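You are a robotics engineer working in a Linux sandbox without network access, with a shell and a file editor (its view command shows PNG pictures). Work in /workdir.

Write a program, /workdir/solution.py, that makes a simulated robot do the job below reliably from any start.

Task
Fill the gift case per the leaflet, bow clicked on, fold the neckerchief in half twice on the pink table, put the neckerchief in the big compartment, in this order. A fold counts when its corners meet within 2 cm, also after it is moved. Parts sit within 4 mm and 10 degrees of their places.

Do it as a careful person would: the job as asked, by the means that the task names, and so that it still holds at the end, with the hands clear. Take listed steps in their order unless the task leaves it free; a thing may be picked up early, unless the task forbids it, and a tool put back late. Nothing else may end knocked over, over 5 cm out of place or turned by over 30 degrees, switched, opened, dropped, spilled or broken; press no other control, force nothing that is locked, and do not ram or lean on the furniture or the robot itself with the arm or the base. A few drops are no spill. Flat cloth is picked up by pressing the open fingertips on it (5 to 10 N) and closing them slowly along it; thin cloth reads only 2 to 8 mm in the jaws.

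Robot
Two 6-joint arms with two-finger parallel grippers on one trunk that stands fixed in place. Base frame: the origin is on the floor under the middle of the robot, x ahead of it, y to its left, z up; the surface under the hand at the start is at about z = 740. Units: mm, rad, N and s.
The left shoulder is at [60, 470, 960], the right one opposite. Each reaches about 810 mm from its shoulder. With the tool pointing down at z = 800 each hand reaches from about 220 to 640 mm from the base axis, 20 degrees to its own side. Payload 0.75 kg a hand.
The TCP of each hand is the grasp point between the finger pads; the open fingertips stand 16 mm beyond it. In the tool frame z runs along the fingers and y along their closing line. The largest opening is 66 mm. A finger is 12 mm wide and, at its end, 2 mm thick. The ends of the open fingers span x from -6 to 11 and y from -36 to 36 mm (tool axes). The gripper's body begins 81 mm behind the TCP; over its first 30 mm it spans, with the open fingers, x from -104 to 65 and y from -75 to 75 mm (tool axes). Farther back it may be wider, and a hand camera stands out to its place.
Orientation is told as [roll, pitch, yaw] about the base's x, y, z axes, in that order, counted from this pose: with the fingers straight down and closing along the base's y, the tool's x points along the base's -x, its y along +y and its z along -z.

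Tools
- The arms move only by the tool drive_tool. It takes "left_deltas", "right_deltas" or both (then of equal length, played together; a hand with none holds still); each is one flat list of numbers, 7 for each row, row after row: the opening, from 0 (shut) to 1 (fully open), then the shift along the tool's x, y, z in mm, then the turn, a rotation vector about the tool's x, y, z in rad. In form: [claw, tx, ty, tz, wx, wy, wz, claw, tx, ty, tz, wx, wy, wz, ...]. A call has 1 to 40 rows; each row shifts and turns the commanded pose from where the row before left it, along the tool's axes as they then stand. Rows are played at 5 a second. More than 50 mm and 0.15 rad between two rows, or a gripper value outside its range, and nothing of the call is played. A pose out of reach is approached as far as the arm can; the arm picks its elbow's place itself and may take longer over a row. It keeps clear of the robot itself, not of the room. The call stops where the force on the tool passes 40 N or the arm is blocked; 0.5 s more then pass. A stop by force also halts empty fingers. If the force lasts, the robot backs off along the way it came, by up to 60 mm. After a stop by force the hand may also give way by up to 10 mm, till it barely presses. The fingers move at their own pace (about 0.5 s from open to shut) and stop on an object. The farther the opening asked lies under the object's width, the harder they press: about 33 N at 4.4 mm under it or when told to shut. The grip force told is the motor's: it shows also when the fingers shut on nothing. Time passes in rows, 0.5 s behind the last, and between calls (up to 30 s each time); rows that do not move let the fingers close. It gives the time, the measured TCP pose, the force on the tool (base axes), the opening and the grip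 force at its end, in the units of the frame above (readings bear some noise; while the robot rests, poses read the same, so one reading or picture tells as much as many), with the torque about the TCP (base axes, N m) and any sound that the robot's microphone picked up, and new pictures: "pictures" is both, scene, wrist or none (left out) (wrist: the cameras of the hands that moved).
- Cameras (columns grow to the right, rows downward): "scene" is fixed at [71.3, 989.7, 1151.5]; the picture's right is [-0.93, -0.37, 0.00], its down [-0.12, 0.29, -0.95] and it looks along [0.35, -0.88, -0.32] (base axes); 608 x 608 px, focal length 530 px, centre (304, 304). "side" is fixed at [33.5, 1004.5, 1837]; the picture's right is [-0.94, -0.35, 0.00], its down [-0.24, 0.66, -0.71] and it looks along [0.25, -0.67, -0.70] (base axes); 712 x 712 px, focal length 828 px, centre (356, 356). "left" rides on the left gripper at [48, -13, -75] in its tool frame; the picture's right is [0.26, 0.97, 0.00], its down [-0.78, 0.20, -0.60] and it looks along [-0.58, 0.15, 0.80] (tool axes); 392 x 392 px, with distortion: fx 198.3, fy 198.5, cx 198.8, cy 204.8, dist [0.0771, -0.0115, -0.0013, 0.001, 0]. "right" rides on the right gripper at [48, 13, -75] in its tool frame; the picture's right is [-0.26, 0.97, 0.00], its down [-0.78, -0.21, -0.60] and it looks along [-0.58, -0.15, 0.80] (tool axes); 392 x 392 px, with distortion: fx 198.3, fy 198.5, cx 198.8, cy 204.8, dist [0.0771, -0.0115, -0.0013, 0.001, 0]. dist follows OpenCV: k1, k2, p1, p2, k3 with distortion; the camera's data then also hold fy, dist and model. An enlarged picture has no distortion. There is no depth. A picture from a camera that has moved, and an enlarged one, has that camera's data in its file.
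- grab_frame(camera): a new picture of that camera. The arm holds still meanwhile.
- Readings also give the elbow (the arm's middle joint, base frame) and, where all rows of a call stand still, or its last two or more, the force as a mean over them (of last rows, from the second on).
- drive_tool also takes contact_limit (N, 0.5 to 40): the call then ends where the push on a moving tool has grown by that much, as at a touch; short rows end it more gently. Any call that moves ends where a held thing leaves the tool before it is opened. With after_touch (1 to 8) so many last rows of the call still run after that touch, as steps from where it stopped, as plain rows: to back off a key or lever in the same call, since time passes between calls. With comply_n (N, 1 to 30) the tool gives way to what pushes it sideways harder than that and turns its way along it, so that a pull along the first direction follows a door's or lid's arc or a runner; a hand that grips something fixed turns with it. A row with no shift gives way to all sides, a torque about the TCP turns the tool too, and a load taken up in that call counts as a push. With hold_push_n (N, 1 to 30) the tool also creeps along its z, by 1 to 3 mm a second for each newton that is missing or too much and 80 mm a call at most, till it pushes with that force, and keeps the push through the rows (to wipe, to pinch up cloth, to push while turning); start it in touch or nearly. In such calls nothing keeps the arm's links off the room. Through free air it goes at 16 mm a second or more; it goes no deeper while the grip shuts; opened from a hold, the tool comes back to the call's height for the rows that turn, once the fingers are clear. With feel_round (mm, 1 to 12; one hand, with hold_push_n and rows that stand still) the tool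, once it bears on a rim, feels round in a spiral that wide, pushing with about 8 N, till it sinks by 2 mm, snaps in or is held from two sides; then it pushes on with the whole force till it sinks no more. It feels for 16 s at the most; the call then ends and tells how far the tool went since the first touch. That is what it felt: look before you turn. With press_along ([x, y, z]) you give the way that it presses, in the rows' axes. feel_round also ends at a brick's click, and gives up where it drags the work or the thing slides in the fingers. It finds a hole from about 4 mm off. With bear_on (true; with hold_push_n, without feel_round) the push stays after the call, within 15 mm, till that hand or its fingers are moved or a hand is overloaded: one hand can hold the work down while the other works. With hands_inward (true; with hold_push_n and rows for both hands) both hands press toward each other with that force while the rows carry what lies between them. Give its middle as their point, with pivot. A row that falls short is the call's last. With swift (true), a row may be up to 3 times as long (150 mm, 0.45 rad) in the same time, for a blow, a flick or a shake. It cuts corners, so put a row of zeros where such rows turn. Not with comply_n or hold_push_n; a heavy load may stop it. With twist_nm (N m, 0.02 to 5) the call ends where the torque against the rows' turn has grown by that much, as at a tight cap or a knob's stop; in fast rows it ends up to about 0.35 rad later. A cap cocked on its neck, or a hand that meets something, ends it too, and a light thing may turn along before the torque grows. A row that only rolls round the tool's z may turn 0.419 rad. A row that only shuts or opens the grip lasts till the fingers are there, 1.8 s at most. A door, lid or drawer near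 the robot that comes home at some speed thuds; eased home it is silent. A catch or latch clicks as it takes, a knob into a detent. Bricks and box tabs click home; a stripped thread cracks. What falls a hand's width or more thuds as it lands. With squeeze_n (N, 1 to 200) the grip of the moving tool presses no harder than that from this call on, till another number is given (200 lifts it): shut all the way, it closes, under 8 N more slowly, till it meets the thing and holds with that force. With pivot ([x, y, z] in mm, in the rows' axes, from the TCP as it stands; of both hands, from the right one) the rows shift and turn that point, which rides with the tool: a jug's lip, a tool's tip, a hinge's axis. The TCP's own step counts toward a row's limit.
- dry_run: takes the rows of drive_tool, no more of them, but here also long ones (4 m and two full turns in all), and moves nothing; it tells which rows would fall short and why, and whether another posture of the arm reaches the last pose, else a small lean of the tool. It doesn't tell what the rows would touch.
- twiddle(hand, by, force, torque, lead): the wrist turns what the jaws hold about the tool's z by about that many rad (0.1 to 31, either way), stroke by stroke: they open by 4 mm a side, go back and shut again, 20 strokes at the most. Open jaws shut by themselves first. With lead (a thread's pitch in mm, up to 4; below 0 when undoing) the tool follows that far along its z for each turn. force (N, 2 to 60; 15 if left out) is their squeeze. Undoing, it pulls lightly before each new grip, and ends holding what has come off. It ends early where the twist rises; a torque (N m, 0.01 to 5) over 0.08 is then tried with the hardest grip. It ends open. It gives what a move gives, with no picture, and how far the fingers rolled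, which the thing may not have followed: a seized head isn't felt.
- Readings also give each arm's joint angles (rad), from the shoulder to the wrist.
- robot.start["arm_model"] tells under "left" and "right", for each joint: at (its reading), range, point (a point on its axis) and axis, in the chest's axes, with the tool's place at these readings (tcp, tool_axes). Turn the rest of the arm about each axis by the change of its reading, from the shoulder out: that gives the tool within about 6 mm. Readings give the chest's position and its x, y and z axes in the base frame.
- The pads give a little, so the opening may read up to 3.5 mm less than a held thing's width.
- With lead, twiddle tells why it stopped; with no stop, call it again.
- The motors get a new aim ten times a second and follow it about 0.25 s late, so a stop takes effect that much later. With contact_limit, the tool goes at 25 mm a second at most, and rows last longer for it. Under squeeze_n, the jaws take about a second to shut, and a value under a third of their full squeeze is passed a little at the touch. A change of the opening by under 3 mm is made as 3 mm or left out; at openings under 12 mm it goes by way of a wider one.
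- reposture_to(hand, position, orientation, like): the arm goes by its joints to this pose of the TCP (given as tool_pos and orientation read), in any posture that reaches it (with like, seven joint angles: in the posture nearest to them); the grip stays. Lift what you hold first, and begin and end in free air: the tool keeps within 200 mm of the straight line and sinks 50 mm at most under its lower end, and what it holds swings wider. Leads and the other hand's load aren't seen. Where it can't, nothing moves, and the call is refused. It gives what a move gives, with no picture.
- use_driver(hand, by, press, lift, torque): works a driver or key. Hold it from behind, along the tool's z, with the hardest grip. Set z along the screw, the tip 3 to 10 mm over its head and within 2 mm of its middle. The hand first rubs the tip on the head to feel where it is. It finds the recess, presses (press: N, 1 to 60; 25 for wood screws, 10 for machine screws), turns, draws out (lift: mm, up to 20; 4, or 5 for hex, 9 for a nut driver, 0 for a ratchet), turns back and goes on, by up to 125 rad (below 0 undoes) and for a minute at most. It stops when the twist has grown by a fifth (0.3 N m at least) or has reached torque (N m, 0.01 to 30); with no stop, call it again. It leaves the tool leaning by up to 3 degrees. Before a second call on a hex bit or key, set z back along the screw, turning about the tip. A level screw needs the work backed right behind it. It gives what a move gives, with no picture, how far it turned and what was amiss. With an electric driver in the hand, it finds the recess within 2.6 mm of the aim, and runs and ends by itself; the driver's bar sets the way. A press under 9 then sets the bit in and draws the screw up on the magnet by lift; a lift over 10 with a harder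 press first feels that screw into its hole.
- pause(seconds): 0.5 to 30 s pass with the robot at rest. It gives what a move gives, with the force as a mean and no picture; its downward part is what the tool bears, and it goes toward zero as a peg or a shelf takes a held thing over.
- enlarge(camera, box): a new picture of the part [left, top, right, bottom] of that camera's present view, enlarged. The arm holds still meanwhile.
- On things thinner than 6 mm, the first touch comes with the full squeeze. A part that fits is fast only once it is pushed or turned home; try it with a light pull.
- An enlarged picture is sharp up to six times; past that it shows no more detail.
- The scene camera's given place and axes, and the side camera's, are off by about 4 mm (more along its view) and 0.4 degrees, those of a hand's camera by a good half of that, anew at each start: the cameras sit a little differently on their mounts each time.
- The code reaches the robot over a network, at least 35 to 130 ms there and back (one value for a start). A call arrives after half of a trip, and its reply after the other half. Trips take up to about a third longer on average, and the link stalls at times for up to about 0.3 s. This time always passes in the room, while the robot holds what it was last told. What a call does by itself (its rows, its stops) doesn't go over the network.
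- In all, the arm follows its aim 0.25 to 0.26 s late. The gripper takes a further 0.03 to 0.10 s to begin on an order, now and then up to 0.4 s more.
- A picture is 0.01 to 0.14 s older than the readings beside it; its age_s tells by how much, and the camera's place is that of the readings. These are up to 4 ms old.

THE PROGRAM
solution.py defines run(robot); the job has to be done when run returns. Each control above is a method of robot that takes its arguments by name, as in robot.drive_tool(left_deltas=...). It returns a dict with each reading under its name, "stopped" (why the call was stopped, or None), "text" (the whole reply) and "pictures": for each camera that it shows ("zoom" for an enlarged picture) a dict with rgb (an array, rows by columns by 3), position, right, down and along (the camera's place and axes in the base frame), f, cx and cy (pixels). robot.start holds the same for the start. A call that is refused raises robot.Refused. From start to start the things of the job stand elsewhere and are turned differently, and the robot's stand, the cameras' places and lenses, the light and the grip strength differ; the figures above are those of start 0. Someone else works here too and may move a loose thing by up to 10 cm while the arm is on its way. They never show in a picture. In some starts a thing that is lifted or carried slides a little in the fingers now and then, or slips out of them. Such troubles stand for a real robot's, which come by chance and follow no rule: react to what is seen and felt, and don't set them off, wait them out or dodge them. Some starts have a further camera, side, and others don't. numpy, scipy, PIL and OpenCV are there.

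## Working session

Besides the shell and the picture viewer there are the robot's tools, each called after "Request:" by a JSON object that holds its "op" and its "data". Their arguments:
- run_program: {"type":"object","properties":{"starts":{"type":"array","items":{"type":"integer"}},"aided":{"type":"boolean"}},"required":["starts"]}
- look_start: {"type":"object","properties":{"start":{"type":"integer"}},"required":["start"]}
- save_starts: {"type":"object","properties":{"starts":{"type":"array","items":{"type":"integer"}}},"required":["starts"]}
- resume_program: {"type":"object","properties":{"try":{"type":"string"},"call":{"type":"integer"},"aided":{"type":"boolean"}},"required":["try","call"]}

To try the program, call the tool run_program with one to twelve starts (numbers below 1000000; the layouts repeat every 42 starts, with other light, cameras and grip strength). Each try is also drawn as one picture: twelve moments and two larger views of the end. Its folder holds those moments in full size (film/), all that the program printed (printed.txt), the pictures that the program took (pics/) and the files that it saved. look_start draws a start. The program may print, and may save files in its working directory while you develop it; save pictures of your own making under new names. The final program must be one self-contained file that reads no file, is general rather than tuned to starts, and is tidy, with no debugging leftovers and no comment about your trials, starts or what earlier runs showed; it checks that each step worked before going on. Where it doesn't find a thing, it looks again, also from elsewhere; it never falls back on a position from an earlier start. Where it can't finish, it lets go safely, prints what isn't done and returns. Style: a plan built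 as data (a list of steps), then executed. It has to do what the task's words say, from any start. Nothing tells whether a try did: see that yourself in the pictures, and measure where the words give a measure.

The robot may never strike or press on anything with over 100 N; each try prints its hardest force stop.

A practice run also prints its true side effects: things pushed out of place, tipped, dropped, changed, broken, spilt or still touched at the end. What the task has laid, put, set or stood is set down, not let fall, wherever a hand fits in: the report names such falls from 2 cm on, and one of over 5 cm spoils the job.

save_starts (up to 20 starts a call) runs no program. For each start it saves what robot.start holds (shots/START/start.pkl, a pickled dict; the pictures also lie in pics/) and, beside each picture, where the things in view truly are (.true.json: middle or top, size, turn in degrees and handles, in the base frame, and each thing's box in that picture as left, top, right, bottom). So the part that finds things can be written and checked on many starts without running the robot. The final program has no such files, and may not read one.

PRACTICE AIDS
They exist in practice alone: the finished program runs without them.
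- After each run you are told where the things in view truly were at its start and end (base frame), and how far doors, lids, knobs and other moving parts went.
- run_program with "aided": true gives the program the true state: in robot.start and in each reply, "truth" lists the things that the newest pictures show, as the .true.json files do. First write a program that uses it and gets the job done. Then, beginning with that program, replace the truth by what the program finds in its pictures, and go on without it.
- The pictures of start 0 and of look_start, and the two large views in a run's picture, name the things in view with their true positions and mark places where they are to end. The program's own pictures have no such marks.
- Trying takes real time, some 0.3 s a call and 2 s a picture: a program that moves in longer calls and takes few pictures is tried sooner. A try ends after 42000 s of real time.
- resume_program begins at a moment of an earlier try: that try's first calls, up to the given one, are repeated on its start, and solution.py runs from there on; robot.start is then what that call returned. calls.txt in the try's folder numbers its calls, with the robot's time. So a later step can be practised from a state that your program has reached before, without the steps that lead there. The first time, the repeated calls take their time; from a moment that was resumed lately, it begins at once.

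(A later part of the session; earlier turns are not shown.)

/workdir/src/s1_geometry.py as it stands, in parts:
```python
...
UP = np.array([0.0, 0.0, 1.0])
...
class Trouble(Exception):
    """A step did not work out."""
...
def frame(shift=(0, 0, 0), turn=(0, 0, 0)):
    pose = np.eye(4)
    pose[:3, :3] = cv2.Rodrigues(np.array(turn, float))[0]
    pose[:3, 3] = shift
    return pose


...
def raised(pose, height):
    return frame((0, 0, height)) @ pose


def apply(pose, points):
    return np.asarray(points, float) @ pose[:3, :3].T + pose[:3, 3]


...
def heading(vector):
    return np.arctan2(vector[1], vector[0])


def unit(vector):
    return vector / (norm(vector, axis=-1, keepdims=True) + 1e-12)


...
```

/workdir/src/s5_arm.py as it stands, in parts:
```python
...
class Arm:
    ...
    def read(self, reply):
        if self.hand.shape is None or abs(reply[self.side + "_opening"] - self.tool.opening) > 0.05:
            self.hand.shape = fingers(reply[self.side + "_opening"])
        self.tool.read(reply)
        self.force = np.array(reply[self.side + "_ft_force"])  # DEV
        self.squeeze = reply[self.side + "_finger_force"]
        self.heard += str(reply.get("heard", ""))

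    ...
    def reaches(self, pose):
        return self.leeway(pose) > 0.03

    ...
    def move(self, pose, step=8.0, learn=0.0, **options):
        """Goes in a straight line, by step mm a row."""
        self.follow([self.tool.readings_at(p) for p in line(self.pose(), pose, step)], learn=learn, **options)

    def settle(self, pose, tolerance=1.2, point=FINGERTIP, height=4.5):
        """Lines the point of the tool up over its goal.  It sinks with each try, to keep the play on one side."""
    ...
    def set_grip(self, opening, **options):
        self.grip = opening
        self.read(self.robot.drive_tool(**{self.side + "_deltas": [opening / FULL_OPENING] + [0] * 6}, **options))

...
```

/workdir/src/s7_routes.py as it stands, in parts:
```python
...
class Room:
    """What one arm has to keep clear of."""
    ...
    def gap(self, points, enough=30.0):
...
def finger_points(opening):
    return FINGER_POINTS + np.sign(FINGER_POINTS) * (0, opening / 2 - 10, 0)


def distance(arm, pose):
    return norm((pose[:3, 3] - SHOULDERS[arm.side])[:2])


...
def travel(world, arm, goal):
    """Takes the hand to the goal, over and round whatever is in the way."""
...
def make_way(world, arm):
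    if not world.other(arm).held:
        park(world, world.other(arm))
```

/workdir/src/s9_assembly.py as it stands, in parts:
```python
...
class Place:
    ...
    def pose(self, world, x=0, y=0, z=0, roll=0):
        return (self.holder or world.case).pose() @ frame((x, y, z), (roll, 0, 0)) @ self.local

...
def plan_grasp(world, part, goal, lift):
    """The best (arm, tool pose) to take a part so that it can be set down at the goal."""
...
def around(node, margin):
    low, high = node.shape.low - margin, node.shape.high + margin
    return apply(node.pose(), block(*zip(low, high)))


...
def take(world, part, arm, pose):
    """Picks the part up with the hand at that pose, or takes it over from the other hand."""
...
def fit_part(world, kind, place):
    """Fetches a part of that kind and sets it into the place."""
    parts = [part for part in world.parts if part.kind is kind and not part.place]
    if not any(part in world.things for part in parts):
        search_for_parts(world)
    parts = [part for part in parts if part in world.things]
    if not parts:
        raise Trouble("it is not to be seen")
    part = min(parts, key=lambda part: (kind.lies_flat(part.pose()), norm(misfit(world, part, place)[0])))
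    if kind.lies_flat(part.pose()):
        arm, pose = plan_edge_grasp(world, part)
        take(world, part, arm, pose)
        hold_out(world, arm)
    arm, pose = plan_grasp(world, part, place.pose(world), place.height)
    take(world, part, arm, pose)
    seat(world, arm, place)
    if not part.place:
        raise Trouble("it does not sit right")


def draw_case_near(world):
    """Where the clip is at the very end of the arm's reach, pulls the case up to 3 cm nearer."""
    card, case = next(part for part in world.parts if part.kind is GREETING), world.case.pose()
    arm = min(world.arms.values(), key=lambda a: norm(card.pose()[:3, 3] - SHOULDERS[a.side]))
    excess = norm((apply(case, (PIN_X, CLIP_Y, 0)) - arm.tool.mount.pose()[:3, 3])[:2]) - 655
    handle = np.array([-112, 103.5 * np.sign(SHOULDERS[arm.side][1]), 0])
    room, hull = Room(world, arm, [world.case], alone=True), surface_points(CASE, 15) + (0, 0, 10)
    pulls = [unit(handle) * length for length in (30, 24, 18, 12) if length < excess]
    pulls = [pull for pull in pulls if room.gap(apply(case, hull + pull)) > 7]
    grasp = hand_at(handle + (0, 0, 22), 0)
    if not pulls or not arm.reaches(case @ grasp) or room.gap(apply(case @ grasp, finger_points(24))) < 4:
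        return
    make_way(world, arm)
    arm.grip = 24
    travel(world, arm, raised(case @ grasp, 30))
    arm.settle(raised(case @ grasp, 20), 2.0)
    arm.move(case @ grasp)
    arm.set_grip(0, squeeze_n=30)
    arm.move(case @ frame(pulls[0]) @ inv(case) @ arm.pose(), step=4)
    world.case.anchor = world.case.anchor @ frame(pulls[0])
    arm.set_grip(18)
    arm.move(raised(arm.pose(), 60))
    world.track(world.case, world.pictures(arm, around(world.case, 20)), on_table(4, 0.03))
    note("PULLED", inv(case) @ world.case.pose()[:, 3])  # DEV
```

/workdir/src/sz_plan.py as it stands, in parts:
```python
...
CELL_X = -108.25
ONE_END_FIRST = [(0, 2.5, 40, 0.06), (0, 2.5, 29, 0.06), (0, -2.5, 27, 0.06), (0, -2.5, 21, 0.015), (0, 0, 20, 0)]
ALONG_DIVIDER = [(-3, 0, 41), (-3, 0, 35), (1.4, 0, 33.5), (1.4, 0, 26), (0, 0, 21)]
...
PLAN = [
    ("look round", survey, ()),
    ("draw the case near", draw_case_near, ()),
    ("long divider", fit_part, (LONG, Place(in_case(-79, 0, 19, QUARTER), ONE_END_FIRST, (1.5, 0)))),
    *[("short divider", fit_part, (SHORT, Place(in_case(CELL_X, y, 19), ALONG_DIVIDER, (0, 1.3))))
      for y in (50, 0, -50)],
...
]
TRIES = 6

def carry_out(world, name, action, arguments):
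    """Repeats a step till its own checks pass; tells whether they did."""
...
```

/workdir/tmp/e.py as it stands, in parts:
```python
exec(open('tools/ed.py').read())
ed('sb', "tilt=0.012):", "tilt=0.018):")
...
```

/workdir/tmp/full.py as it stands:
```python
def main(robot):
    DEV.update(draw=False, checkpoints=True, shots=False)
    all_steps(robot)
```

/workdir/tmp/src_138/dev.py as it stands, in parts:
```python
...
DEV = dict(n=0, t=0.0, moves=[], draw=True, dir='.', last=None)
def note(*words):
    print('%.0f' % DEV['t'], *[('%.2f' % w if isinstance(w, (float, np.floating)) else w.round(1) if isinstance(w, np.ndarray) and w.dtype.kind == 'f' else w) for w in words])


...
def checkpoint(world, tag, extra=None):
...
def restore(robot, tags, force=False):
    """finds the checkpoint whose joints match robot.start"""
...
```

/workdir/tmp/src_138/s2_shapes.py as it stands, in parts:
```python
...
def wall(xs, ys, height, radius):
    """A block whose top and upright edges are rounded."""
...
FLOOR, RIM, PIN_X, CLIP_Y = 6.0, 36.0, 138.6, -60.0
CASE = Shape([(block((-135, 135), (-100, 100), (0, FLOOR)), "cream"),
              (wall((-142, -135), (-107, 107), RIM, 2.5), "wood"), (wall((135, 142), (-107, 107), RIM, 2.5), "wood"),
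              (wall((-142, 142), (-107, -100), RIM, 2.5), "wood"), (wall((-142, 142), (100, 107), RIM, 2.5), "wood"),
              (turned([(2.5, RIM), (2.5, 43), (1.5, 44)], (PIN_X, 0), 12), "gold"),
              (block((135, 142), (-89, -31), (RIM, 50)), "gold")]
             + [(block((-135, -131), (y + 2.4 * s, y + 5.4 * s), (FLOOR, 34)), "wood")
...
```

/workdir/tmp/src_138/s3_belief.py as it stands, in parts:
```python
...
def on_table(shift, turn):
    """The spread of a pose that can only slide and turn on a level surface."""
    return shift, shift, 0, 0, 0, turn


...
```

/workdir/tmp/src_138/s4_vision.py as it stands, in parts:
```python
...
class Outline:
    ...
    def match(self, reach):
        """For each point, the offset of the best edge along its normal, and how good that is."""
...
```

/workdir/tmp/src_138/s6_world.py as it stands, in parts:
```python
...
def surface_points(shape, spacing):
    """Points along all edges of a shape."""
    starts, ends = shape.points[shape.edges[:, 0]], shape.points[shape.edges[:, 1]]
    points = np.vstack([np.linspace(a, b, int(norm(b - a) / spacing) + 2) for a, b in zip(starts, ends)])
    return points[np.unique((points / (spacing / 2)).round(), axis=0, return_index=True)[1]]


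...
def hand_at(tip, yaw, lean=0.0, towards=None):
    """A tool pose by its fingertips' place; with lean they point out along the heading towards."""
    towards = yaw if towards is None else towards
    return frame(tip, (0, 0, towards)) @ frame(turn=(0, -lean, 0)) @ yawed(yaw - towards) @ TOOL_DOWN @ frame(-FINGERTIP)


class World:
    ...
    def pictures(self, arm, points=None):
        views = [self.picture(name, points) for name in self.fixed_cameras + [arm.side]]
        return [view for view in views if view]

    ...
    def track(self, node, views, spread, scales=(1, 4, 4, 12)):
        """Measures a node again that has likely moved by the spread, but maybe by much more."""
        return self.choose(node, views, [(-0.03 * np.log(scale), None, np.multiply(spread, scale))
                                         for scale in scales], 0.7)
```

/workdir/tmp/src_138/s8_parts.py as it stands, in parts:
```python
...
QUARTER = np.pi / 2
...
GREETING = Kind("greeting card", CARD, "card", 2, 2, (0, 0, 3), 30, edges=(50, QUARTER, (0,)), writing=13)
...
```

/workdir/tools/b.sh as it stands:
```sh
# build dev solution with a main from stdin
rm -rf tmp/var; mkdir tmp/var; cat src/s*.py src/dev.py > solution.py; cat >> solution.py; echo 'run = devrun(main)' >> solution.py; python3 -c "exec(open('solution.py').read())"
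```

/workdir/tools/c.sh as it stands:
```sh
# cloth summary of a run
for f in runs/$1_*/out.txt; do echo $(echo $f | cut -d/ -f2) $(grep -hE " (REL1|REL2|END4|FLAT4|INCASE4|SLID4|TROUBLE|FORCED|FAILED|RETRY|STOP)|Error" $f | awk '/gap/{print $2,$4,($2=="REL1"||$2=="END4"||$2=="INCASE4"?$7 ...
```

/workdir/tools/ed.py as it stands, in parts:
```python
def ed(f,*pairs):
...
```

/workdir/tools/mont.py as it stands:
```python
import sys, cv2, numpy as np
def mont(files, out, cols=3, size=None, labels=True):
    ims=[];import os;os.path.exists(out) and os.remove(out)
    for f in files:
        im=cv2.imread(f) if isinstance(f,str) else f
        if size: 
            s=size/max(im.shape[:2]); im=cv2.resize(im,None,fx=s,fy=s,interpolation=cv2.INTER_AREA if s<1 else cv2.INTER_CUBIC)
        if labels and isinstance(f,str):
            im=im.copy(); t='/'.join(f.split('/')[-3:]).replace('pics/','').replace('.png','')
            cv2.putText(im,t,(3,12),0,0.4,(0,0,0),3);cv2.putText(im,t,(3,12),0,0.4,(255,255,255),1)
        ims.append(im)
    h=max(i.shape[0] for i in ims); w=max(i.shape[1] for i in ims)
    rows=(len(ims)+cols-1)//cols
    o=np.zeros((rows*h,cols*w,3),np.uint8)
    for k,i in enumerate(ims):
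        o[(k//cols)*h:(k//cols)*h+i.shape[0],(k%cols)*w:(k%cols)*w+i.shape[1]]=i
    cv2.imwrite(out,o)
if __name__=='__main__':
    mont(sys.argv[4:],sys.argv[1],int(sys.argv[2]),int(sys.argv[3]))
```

```bash
cd /workdir && cat tools/ed.py && python3 - <<'EOF'
exec(open('tools/ed.py').read())
ed('sz', '(0, -2.5, 27, 0.06), (0, -2.5, 21, 0.015)', '(0, -0.8, 27, 0.06), (0, -0.8, 21, 0.015)', 'ONE_END_FIRST, (1.5, 0))', 'ONE_END_FIRST, (1.5, 0.8))')
s=open('src/s9_assembly.py').read()
i=s.index('def draw_case_near')
s=s[:i]+'''def pull_case(world, arm, handle, length):
    """Pulls the case outwards by a point of its wall, as far as there is room; tells whether there was any."""
    case, room = world.case.pose(), Room(world, arm, [world.case, *(p for p in world.parts if p.place)], alone=True)
    hull, grasp = surface_points(CASE, 15) + 10 * UP, hand_at(handle + 22 * UP, -arm.sign * QUARTER * (not handle[1]))
    pulls = [unit(handle) * part for part in np.arange(12, length, 6)]
    pulls = list(itertools.takewhile(lambda pull: room.gap(apply(case, hull + pull)) > 7, pulls))
    if not pulls or not arm.reaches(case @ grasp) or room.gap(apply(case @ grasp, finger_points(24))) < 4:
        return False
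    make_way(world, arm)
    arm.grip = 24
    travel(world, arm, raised(case @ grasp, 30))
    arm.settle(raised(case @ grasp, 20), 2.0)
    arm.move(case @ grasp)
    arm.set_grip(0, squeeze_n=30)
    arm.move(case @ frame(pulls[-1]) @ inv(case) @ arm.pose(), step=4)
    world.case.anchor = world.case.anchor @ frame(pulls[-1])
    arm.set_grip(18)
    arm.move(raised(arm.pose(), 60))
    world.track(world.case, world.pictures(arm, around(world.case, 20)), on_table(4, 0.03))
    note("PULLED", pulls[-1], inv(case) @ world.case.pose()[:, 3], np.degrees(heading(world.case.pose()[:, 0])))  # DEV
    return True


def draw_case_near(world):
    """While the clip is at the very end of the arm's reach, pulls the case nearer by a corner or by its near wall."""
    card = next(part for part in world.parts if part.kind is GREETING)
    arm = min(world.arms.values(), key=lambda arm: distance(arm, card.pose()))
    for _ in range(6):
        case = world.case.pose()
        excess = min(norm((apply(case, (PIN_X, CLIP_Y, 0)) - arm.tool.mount.pose()[:3, 3])[:2]) - 655, 31)
        if not (pull_case(world, arm, np.array([-112, 103.5 * arm.sign, 0]), excess)
                or pull_case(world, arm, np.array([-138.5, 0, 0]), min(excess, case[0, 3] - 345))):
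            return
'''
open('src/s9_assembly.py','w').write(s)
EOF
sh tools/b.sh < tmp/full.py
```

```text
def ed(f,*pairs):
    import glob
    f=glob.glob(f'src/{f}*')[0];s=open(f).read()
    for a,b in zip(pairs[::2],pairs[1::2]):
        if isinstance(a,tuple):
            assert s.count(a[0])==1,(s.count(a[0]),a[0]);i=s.index(a[0]);j=s.index(a[1],i+1) if a[1] else len(s);s=s[:i]+b+s[j:]
        else:
            assert s.count(a)==1,(s.count(a),a);s=s.replace(a,b)
    open(f,'w').write(s)
```

Request:
{"op": "run_program", "data": {"starts": [34,76], "aided": true}}

```text
start 34: the program ran to its end; ended at 896 s after 608 calls; force stops 0; side effects: none; picture: runs/146_start34/film.png
truly, at the start (base frame, mm): long divider middle [503.0, 431.0, 759.0], turned -96.0 degrees; short divider middle [335.0, 333.0, 765.0], turned -90.0 degrees; short divider middle [335.0, 297.0, 765.0], turned -90.0 degrees; short divider middle [335.0, 261.0, 765.0], turned -90.0 degrees; greeting card middle [335.0, 369.0, 767.0], turned 0.0 degrees; soap box middle [599.0, 326.0, 779.0], turned -4.0 degrees; rose water bottle middle [636.0, 226.0, 785.0], turned 96.0 degrees; amber oil bottle middle [483.0, 262.0, 785.0], turned 165.0 degrees; incense box middle [699.0, 349.0, 779.0], turned -83.0 degrees; red bow middle [335.0, 411.0, 752.0], turned 92.0 degrees; neckerchief middle [424.0, -261.0, 740.0], its own corners [[255.0, -90.0, 740.0], [253.0, -430.0, 740.0], [593.0, -432.0, 740.0], [595.0, -92.0, 740.0]], 100% lying open; pink table top [630.0, -70.0, 740.0], turned -90.0 degrees; big compartment top [497.0, 45.0, 746.0], turned -90.0 degrees; gift case middle [465.0, 45.0, 765.0], turned -90.0 degrees
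truly, at the end (base frame, mm): long divider middle [340.0, 66.0, 765.0], turned 92.0 degrees; short divider middle [312.0, 15.0, 765.0], turned -88.0 degrees; short divider middle [310.0, 65.0, 765.0], turned -88.0 degrees; short divider middle [308.0, 115.0, 765.0], turned -88.0 degrees; greeting card middle [558.0, 13.0, 799.0], turned 92.0 degrees; soap box middle [307.0, 140.0, 785.0], turned -88.0 degrees; rose water bottle middle [310.0, 88.0, 791.0], turned 20.0 degrees; amber oil bottle middle [312.0, 39.0, 791.0], turned 122.0 degrees; incense box middle [312.0, -10.0, 785.0], turned -178.0 degrees; red bow middle [557.0, 73.0, 788.0], turned -43.0 degrees; neckerchief middle [444.0, 66.0, 749.0], its own corners [[401.0, -11.0, 746.0], [389.0, -11.0, 747.0], [389.0, -7.0, 749.0], [391.0, -7.0, 747.0]], 19% lying open; pink table top [630.0, -70.0, 740.0], turned -90.0 degrees; big compartment top [450.0, 69.0, 746.0], turned -88.0 degrees; gift case middle [418.0, 68.0, 765.0], turned -88.0 degrees

start 76: the program ran to its end; ended at 470 s after 318 calls; force stops 0; side effects: none; picture: runs/146_start76/film.png
truly, at the start (base frame, mm): long divider middle [503.0, 431.0, 759.0], turned -96.0 degrees; short divider middle [335.0, 333.0, 765.0], turned -90.0 degrees; short divider middle [335.0, 297.0, 765.0], turned -90.0 degrees; short divider middle [335.0, 261.0, 765.0], turned -90.0 degrees; greeting card middle [335.0, 369.0, 767.0], turned 0.0 degrees; soap box middle [599.0, 326.0, 779.0], turned -4.0 degrees; rose water bottle middle [636.0, 226.0, 785.0], turned 96.0 degrees; amber oil bottle middle [483.0, 262.0, 785.0], turned 165.0 degrees; incense box middle [699.0, 349.0, 779.0], turned -83.0 degrees; red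 bow middle [335.0, 411.0, 752.0], turned 92.0 degrees; neckerchief middle [424.0, -261.0, 740.0], its own corners [[255.0, -90.0, 740.0], [253.0, -430.0, 740.0], [593.0, -432.0, 740.0], [595.0, -92.0, 740.0]], 100% lying open; pink table top [630.0, -70.0, 740.0], turned -90.0 degrees; big compartment top [497.0, 45.0, 746.0], turned -90.0 degrees; gift case middle [465.0, 45.0, 765.0], turned -90.0 degrees
truly, at the end (base frame, mm): long divider middle [327.0, 61.0, 765.0], turned 93.0 degrees; short divider middle [300.0, 9.0, 765.0], turned -87.0 degrees; short divider middle [299.0, 59.0, 765.0], turned -87.0 degrees; short divider middle [296.0, 109.0, 765.0], turned -87.0 degrees; greeting card middle [335.0, 369.0, 767.0], turned 0.0 degrees; soap box middle [641.0, 290.0, 759.0], turned 174.0 degrees; rose water bottle middle [636.0, 226.0, 785.0], turned 96.0 degrees; amber oil bottle middle [483.0, 262.0, 785.0], turned 165.0 degrees; incense box middle [302.0, -17.0, 785.0], turned -177.0 degrees; red bow middle [335.0, 411.0, 752.0], turned 92.0 degrees; neckerchief middle [424.0, -261.0, 740.0], its own corners [[255.0, -90.0, 740.0], [253.0, -430.0, 740.0], [593.0, -432.0, 740.0], [595.0, -92.0, 740.0]], 100% lying open; pink table top [630.0, -70.0, 740.0], turned -90.0 degrees; big compartment top [438.0, 66.0, 746.0], turned -87.0 degrees; gift case leaflet middle [848.0, 65.0, 873.0], turned -99.0 degrees; gift case middle [406.0, 64.0, 765.0], turned -87.0 degrees
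```

```bash
cd /workdir && sh tools/c.sh 146; grep -h PULLED runs/146_*/out.txt; sed -n '/STEP soap/,$p' runs/146_start76/out.txt | grep -v candidate | cut -c1-200 | head -70
```

```text
146_start34 REL1 14 [[-10,-3,2],[2,11,9]] REL2 12 END4 13 [[3,13,0],[2,2,1],[-3,2,4]] FLAT4 15 INCASE4 13 [[4,10,-1],[4,-2,0],[0,-2,2]] 0.19
146_start76 RETRY long divider; STOP ['stopped in row 9 (left hand): the held thing left th; TROUBLE the arm was stopped; TROUBLE it lies the other way round; TROUBLE no way to grasp it; TROUBLE no way to grasp it; TROUBLE it lies the other way round; TROUBLE no way to grasp it; FAILED soap box;
81 PULLED [-22.   20.4   0. ] [-19.6  22.1   0.    1. ] 0.15
96 PULLED [-30.   0.   0.] [-25.7   2.9   0.    1. ] 0.73
82 PULLED [-22.   20.4   0. ] [-20.2  19.7   0.    1. ] 0.01
96 PULLED [-30.   0.   0.] [-25.3   1.    0.    1. ] 0.80
110 PULLED [-18.   0.   0.] [-14.1   3.4   0.    1. ] 1.37
342 STEP soap box
342 CHECKPOINT step7 239
345 PLAN soap box 0.56
345 take soap box left [-15.6  52.8  53.4   0.   73.7 -10.6] 0.00
352 ERR soap  [-2.2  1.3  0. ] 0 MISSING []
355 settle 1 [-0.1 -0.3 -0.9] [-2.2 -1.1  0.1]
357 settle 0 [ 0.4 -0.2  1.7] [ 0.4 -2.4  0.3]
357 gripped 37.70 9.70 [-0.2 -0.5  1.5]
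363 STOP ['stopped in row 9 (left hand): the held thing left the tool; the commanded pose is now the measured one']
soap box: the arm was stopped
363 TROUBLE the arm was stopped
384 PLAN soap box 3.02
384 take soap box left [-19.6  44.3  84.9  11.8  21.5 161.5] 30.00
399 ERR soap  [ 0.7 -0.2  0. ] -5 MISSING []
399 WRITING 1.60 36.65
soap box: it lies the other way round
399 TROUBLE it lies the other way round
403 PLAN soap box inf
soap box: no way to grasp it
403 TROUBLE no way to grasp it
426 PLAN soap box inf
soap box: no way to grasp it
426 TROUBLE no way to grasp it
451 PLAN soap box 3.02
451 take soap box left [-19.6  44.3  85.   11.5  21.4 162. ] 30.00
466 ERR soap  [ 0.9 -0.4  0. ] -5 MISSING []
466 WRITING 1.60 38.50
soap box: it lies the other way round
466 TROUBLE it lies the other way round
470 PLAN soap box inf
soap box: no way to grasp it
470 TROUBLE no way to grasp it
470 FAILED soap box
real 612.4683427810669 cpu 59.36142799
```

View /workdir/runs/146_start76/film.png

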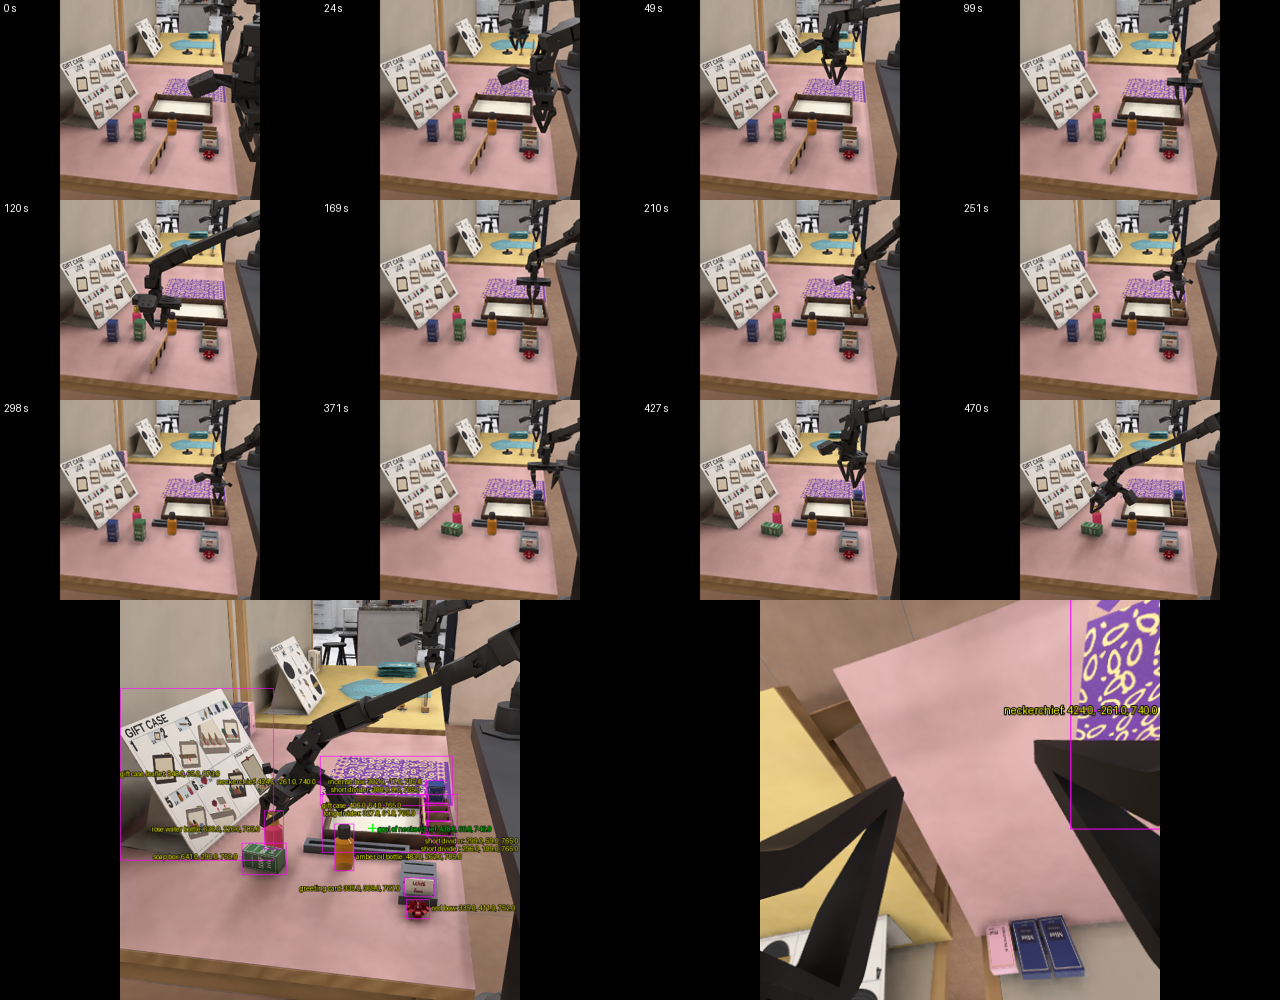

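```bash
cd /workdir && python3 - <<'EOF'
import glob,re
n=0;seen={}
for d in sorted(glob.glob('runs/*_start*')):
    try: t=open(d+'/out.txt').read()
    except: continue
    if 'RESTORED' in t: continue
    steps=t.split('STEP ')[1:]
    if not any(s.startswith('soap') for s in steps): continue
    n+=1
    ev=[(s.split('\n')[0], 'FAILED' in s) for s in steps if 'held thing left' in s and not re.match('first|second|neck|swing',s)]
    mv=[s.split('\n')[0] for s in steps if 'GONE' in s or 'been moved' in s]
    print(d[5:],ev,mv, re.findall('FAILED.*',t))
print(n)
EOF
```

```text
018_start0 [] [] []
021_start3 [] [] []
021_start5 [] [] []
021_start9 [] [] []
022_start11 [] [] []
022_start13 [('soap box', False)] [] []
022_start21 [] [] []
022_start7 [] [] []
022_start8 [] [] []
064_start0 [] [] []
064_start13 [] [] []
064_start21 [] [] []
064_start49 [] [] []
064_start5 [] ['bow'] ['FAILED first fold']
064_start53 [] [] []
105_start46 [] [] []
105_start56 [] [] []
105_start58 [] [] []
105_start61 [('greeting card', True)] [] ['FAILED greeting card']
105_start63 [] [] []
105_start67 [] [] ['FAILED second fold']
108_start1 [] [] ['FAILED greeting card']
108_start12 [] ['incense box'] ['FAILED bow']
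108_start7 [] [] ['FAILED greeting card', 'FAILED bow']
108_start8 [] [] []
125_start100 [] [] []
125_start86 [] [] []
125_start92 [] [] []
125_start96 [] ['long divider', 'short divider'] []
125_start97 [] [] []
128_start103 [('short divider', False)] [] []
128_start104 [] [] []
128_start106 [] [] []
128_start110 [] [] []
128_start89 [] [] []
128_start97 [] [] []
137_start105 [] [] []
137_start114 [] [] []
137_start87 [] ['bow'] ['FAILED second fold']
137_start88 [] [] []
137_start98 [] [] []
137_start99 [] [] []
141_start38 [] [] []
141_start39 [] [] []
141_start40 [] ['bow'] []
141_start41 [] [] []
146_start34 [] [] []
146_start76 [('soap box', True)] [] ['FAILED soap box']
48
```

```bash
cd /workdir && cat tmp/step.py tmp/drop.py; python3 - <<'EOF'
exec(open('tools/ed.py').read())
ed('s9', '''    arm, pose = plan_grasp(world, part, place.pose(world), place.height)
    take(world, part, arm, pose)
''', '''    arm, pose = plan_grasp(world, part, place.pose(world), place.height)
    if arm is None and not part.parent:
        take(world, part, *plan_grasp(world, part, part.pose(), 25))
        raise Trouble("it lay awkwardly, and is set down elsewhere first")
    take(world, part, arm, pose)
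''')
ed('sz', 'TRIES = 6', 'TRIES = 8')
EOF
```

```text
def zoom(world, tag, p, r=55):
    for cam in world.fixed_cameras[-1:]:
        v = world.picture(cam, np.array([p + r * np.array(s) for s in itertools.product((-.6, .6), repeat=3)]))
        if v: DEV['k'] = DEV.get('k', 0) + 1; cv2.imwrite('z%02d_%s.jpg' % (DEV['k'], tag), np.clip(v.rgb[..., ::-1], 0, 255).astype(np.uint8))
def main(robot):
    DEV.update(draw=False, checkpoints=False, shots=False)
    v = VARS[variant()]
    world, pinches = restore(robot, v.get('run', '128_start110') + '/cp_press1', True)
    left = world.arms['left']
    for a in world.arms.values(): a.grip = 0; a.resync()
    hem = Hem(world, PLAN[12][2][0], {p.arm: p for p in pinches})
    def go(*a):
        hem.go(*a); note('GO', a[:3], ints(apply(inv(hem.place), true(world))[:, ::2]))
        DEV['k'] = DEV.get('k', 0) + 1; cv2.imwrite('z%02d.jpg' % DEV['k'], robot.grab_frame(camera='left')['pictures']['left']['rgb'][:250, :320, ::-1])
    x, y = hem.fold.landing
    hem.go(0, 40, 210)
    hem.place = hem.place @ frame((130, 40, 0))
    for behind, height in ((60, 174), (90, 168)):
        hem.aim(behind); hem.go(-177, 0, height)
    for p in v['a']: go(p[0], 0, p[1], 8, 0.5)
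    hem.aim(25)
    for p in v['b']: go(p[0], y, p[1], 8, 0.7)
    go(x, y, 3.7)
    release(hem.hands, 7)
    hem_result(world, "REL", hem)
    park(world, left); zoom(world, 'end', apply(hem.place, (-80, 80, 0)), 150)
VARS = [dict(a=[(-110, 152), (-60, 120)], b=[(-25, 72), (-11, 35)]), dict(a=[(-110, 135), (-60, 100)], b=[(-25, 54), (-11, 24)])]
def main(robot):
    DEV.update(draw=False, checkpoints=True, shots=False)
    globals()['TRIES'] = 4
    done, old, dice = set(), insert, np.random.default_rng(int(robot.start['left_tool_pos'][0] * 10))
    def dropping(world, arm, place):
        part = arm.held
        if part.kind not in done and not place.holder and part.kind in (SOAP, INCENSE, GREETING, RIBBON):
            done.add(part.kind)
            spot = next(p for p in resting_places(world, arm) if p.holder not in world.racks).pose(world)[:3, 3]
            pose = frame(spot + 55 * UP - part.pose()[:3, 3]) @ arm.pose()
            travel(world, arm, within_reach(arm, pose @ frame(turn=(dice.choice([-.5, .5]), 0, dice.uniform(-1, 1)))))
            for g in (66, 0):
                with contextlib.suppress(Trouble): arm.set_grip(g)
            world.picture(world.fixed_cameras[-1])
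            note('DROPPED', [(t['centre'], t['yaw'], t['tilt']) for t in DEV['truth'] if t['name'] == part.name])
            raise Slipped('dropped')
        return old(world, arm, place)
    globals()['insert'] = dropping
    world = DEV['world'] = World(robot)
    for k, (name, f, a) in enumerate(PLAN[:12]):
        if k in (0, 1, 6, 7, 10, 11):
            note('STEP', name); checkpoint(world, 'step%d' % k)
            if not carry_out(world, name, f, a): note('FAILED', name)
```

```bash
cd /workdir && cat > tmp/res.py <<'EOF'
def main(robot):
    DEV.update(draw=False, checkpoints=True, shots=False)
    world, _ = restore(robot, 'RUN/cp_stepFIRST')
    for k, (name, f, a) in list(enumerate(PLAN))[FIRST:LAST]:
        note('STEP', name); checkpoint(world, 'step%d' % k)
        if not carry_out(world, name, f, a): return note('FAILED', name)
EOF
sed 's/RUN/146_start76/; s/FIRST/7/g; s/LAST/99/' tmp/res.py | sh tools/b.sh
```

```text
(no output)
```

Request:
{"op": "resume_program", "data": {"try": "146_start76", "call": 239, "aided": true}}

```text
start 76: the program ran to its end; ended at 1035 s after 477 calls; force stops 0; side effects: none; picture: runs/147_start76/film.png
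truly, at the start (base frame, mm): long divider middle [503.0, 431.0, 759.0], turned -96.0 degrees; short divider middle [335.0, 333.0, 765.0], turned -90.0 degrees; short divider middle [335.0, 297.0, 765.0], turned -90.0 degrees; short divider middle [335.0, 261.0, 765.0], turned -90.0 degrees; greeting card middle [335.0, 369.0, 767.0], turned 0.0 degrees; soap box middle [599.0, 326.0, 779.0], turned -4.0 degrees; rose water bottle middle [636.0, 226.0, 785.0], turned 96.0 degrees; amber oil bottle middle [483.0, 262.0, 785.0], turned 165.0 degrees; incense box middle [699.0, 349.0, 779.0], turned -83.0 degrees; red bow middle [335.0, 411.0, 752.0], turned 92.0 degrees; neckerchief middle [424.0, -261.0, 740.0], its own corners [[255.0, -90.0, 740.0], [253.0, -430.0, 740.0], [593.0, -432.0, 740.0], [595.0, -92.0, 740.0]], 100% lying open; pink table top [630.0, -70.0, 740.0], turned -90.0 degrees; big compartment top [497.0, 45.0, 746.0], turned -90.0 degrees; gift case middle [465.0, 45.0, 765.0], turned -90.0 degrees
truly, at the end (base frame, mm): long divider middle [327.0, 61.0, 765.0], turned 93.0 degrees; short divider middle [300.0, 9.0, 765.0], turned -87.0 degrees; short divider middle [298.0, 59.0, 765.0], turned -87.0 degrees; short divider middle [296.0, 109.0, 765.0], turned -87.0 degrees; greeting card middle [547.0, 12.0, 799.0], turned 93.0 degrees; soap box middle [294.0, 135.0, 785.0], turned 3.0 degrees; rose water bottle middle [296.0, 84.0, 791.0], turned -133.0 degrees; amber oil bottle middle [299.0, 34.0, 791.0], turned 135.0 degrees; incense box middle [302.0, -17.0, 785.0], turned -177.0 degrees; red bow middle [544.0, 71.0, 788.0], turned -42.0 degrees; neckerchief middle [433.0, 55.0, 750.0], its own corners [[379.0, -12.0, 746.0],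 [389.0, -23.0, 757.0], [381.0, -19.0, 758.0], [374.0, -7.0, 746.0]], 18% lying open; pink table top [630.0, -70.0, 740.0], turned -90.0 degrees; big compartment top [437.0, 66.0, 746.0], turned -87.0 degrees; gift case middle [406.0, 65.0, 765.0], turned -87.0 degrees
```

```bash
cd /workdir && sh tools/c.sh 147; grep -v candidate runs/147_start76/out.txt | cut -c1-160 | sed -n '/STEP first/,$p' | grep -vE 'settle|touch|CHECKP|SHUT|GAP'; ls runs/147_start76 runs/147_start76/film
```

```text
147_start76 STOP ['stopped in row 9 (left hand): the held thing left th; TROUBLE the arm was stopped; TROUBLE it lies the other way round; STOP ['stopped in row 6 (left hand): the held thing left th; TROUBLE the arm was stopped; TROUBLE it lay awkwardly, and is set down elsewhere first; REL1 9 [[1,-9,1],[4,1,3]] REL2 29 END4 24 [[3,7,0],[12,17,11],[7,10,9]] FLAT4 21 INCASE4 25 [[5,5,0],[17,14,11],[12,6,12]] 0.18
659 STEP first fold
663 PLACE [ 286.  -152.2]
671 STAGE [-20.1  61.7] -13.15
688 STAGE [-7.4  0.5] 1.51
694 CORNER right [[-3,1,0]]
701 CORNER left [[1,-1,0]]
722 UPr1 [[-3,-11,9]]
722 TEST ['r', 'l'] [(1.6, 16.3), (1.6, 15.8)]
722 HELD1 [[-3,-11,9]] [[0,16,5]]
729 SEEN left [[1,0,0]]
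729 SEEN right [[-1,-3,0]]
732 SEEN left [[0,5,0]]
732 SEEN right [[-2,-2,0]]
739 SEEN left [[0,-1,0]]
739 SEEN right [[-2,-1,0]]
746 COVER1 [1,-3] [-6,-5,3,1]
752 REL1 gap 9 xy 9 [[1,-9,1],[4,1,3]] [-1,1] 19 0.46
766 OUTLINE [ 402.8 -271.9] 105.13 [336.6 142.7] [149.3 355.5]
766 STEP swing the neckerchief round
788 STEP second fold
791 PLACE [ 286.  -152.2]
799 OUTLINE [ 430.3 -287.3] 8.60 [329.7 144.5] [351.  149.7]
799 STAGE [-48.1 -79.8] -4.00
824 OUTLINE [ 465.6 -188.1] 12.82 [332.3 143.4] [351.2 150.8]
824 STAGE [ 1.1 -3.2] 0.21
827 CORNER right [[-1,-3,3],[0,1,0]]
834 CORNER left []
854 UPl2 [[-12,-27,0],[-9,-25,0]]
861 UPr2 [[-14,-13,7],[-5,-22,-2]]
861 TEST ['r', 'l'] [(1.6, 15.9), (1.6, 15.4)]
861 HELD2 [[-14,-13,7],[-5,-22,-2]] []
869 SEEN left []
869 SEEN right [[-1,5,1],[-6,-3,0]]
872 SEEN left []
872 SEEN right [[-3,6,1],[-8,-3,0]]
879 SEEN left []
879 SEEN right [[-1,6,1],[-6,-3,0]]
886 LAND2 gap 33 xy 33 [[2,8,0],[-29,5,11],[-30,6,6]] [-7,-10] 37 0.20
886 COVER2 [-4,0] [-4,-36,-37,-7]
894 REL2 gap 29 xy 14 [[2,9,0],[-5,13,25],[-12,5,13]] [-7,-10] 32 0.21
914 END4 gap 24 xy 21 [[3,7,0],[12,17,11],[7,10,9]] [-11,-9] 33 0.21
919 OUTLINE [ 373.2 -135.7] -8.72 [148.4 146.3] [157.2 154.5]
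919 STEP neckerchief into the big compartment
924 OUTLINE [ 372.7 -136. ] -8.70 [148.3 144.1] [150.7 155.2]
924 STAGE [  21.9 -139.9] 78.82
956 OUTLINE [ 437.5 -165. ] -94.94 [148.2 143.1] [155.  148.5]
956 STAGE [-5.4  5.8] -7.42
982 OUTLINE [ 440.3 -164.4] -88.21 [147.1 143.7] [152. 148.]
982 STAGE [-6. -0.] -0.69
982 FLAT4 gap 21 xy 18 [[3,5,0],[13,13,11],[7,7,10]] [66,-77] 31 0.21
1003 UPr4 []
1003 TEST ['r'] [(2.0, 15.4)]
1019 INCASE4 gap 25 xy 22 [[5,5,0],[17,14,11],[12,6,12]] [71,-62] 38 0.18
1019 STEP neckerchief clear of the walls
1035 INSIDE [-64.8 -68.7   0. ] [80.  82.4  0. ] 4622
real 1404.9466807842255 cpu 44.745562627
runs/147_start76:
calls.txt
cp_fold1.pkl
cp_fold2.pkl
cp_over1.pkl
cp_over2.pkl
cp_press1.pkl
cp_press2.pkl
cp_press3.pkl
cp_ready.pkl
cp_step10.pkl
cp_step11.pkl
cp_step12.pkl
cp_step13.pkl
cp_step14.pkl
cp_step15.pkl
cp_step16.pkl
cp_step7.pkl
cp_step8.pkl
cp_step9.pkl
film
film.png
log.pkl
moves.pkl
out.txt
pics
printed.txt
s01.jpg
s02.jpg
s03.jpg
s04.jpg
s05.jpg
s06.jpg
s07.jpg
s08.jpg
s09.jpg
s10.jpg
s11.jpg
s12.jpg
s13.jpg
s14.jpg
s15.jpg
s16.jpg
s17.jpg
s18.jpg
s19.jpg
s20.jpg
s21.jpg
s22.jpg
s23.jpg
s24.jpg
s25.jpg
s26.jpg
s27.jpg
s28.jpg
s29.jpg
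s30.jpg
solution.py

runs/147_start76/film:
00_0s.png
01_39s.png
02_99s.png
03_179s.png
04_251s.png
05_349s.png
06_448s.png
07_559s.png
08_629s.png
09_784s.png
10_919s.png
11_1035s.png
```

```bash
cd /workdir && ls runs/147_start76/pics | tail -32; grep -n -E "grab_frame|enlarge" runs/147_start76/calls.txt | tail -32 | cut -c1-100
```

```text
692_side.json
692_side.png
696_side.json
696_side.png
705_side.json
705_side.png
707_right.json
707_right.png
710_right.json
710_right.png
712_right.json
712_right.png
714_right.json
714_right.png
724_right.json
724_right.png
726_right.json
726_right.png
736_right.json
736_right.png
738_right.json
738_right.png
739_side.json
739_side.png
750_side.json
750_side.png
758_side.json
758_side.png
762_left.json
762_left.png
764_left.json
764_left.png
621:621 861.7 s grab_frame
625:625 869.2 s grab_frame
626:626 869.5 s grab_frame
627:627 869.7 s grab_frame
628:628 869.8 s grab_frame
630:630 872.2 s grab_frame
631:631 872.4 s grab_frame
632:632 872.7 s grab_frame
633:633 872.8 s grab_frame
637:637 879.0 s grab_frame
638:638 879.2 s grab_frame
639:639 879.5 s grab_frame
640:640 879.7 s grab_frame
644:644 885.9 s grab_frame
645:645 886.1 s grab_frame
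646:646 886.3 s grab_frame
647:647 886.6 s grab_frame
651:651 893.6 s grab_frame
660:660 914.6 s grab_frame
662:662 917.2 s grab_frame
664:664 919.5 s grab_frame
666:666 921.8 s grab_frame
668:668 924.0 s grab_frame
678:678 954.3 s grab_frame
680:680 956.5 s grab_frame
689:689 979.4 s grab_frame
691:691 981.6 s grab_frame
692:692 981.9 s grab_frame
703:703 1003.5 s grab_frame
711:711 1019.4 s grab_frame
714:714 1032.7 s grab_frame
716:716 1034.9 s grab_frame
```

```bash
cd /workdir && cd runs/147_start76/pics && python3 ../../../tools/mont.py /workdir/tmp/m.png 3 520 707_right.png 710_right.png 736_right.png 738_right.png 762_left.png 764_left.png
```

```text
(no output)
```

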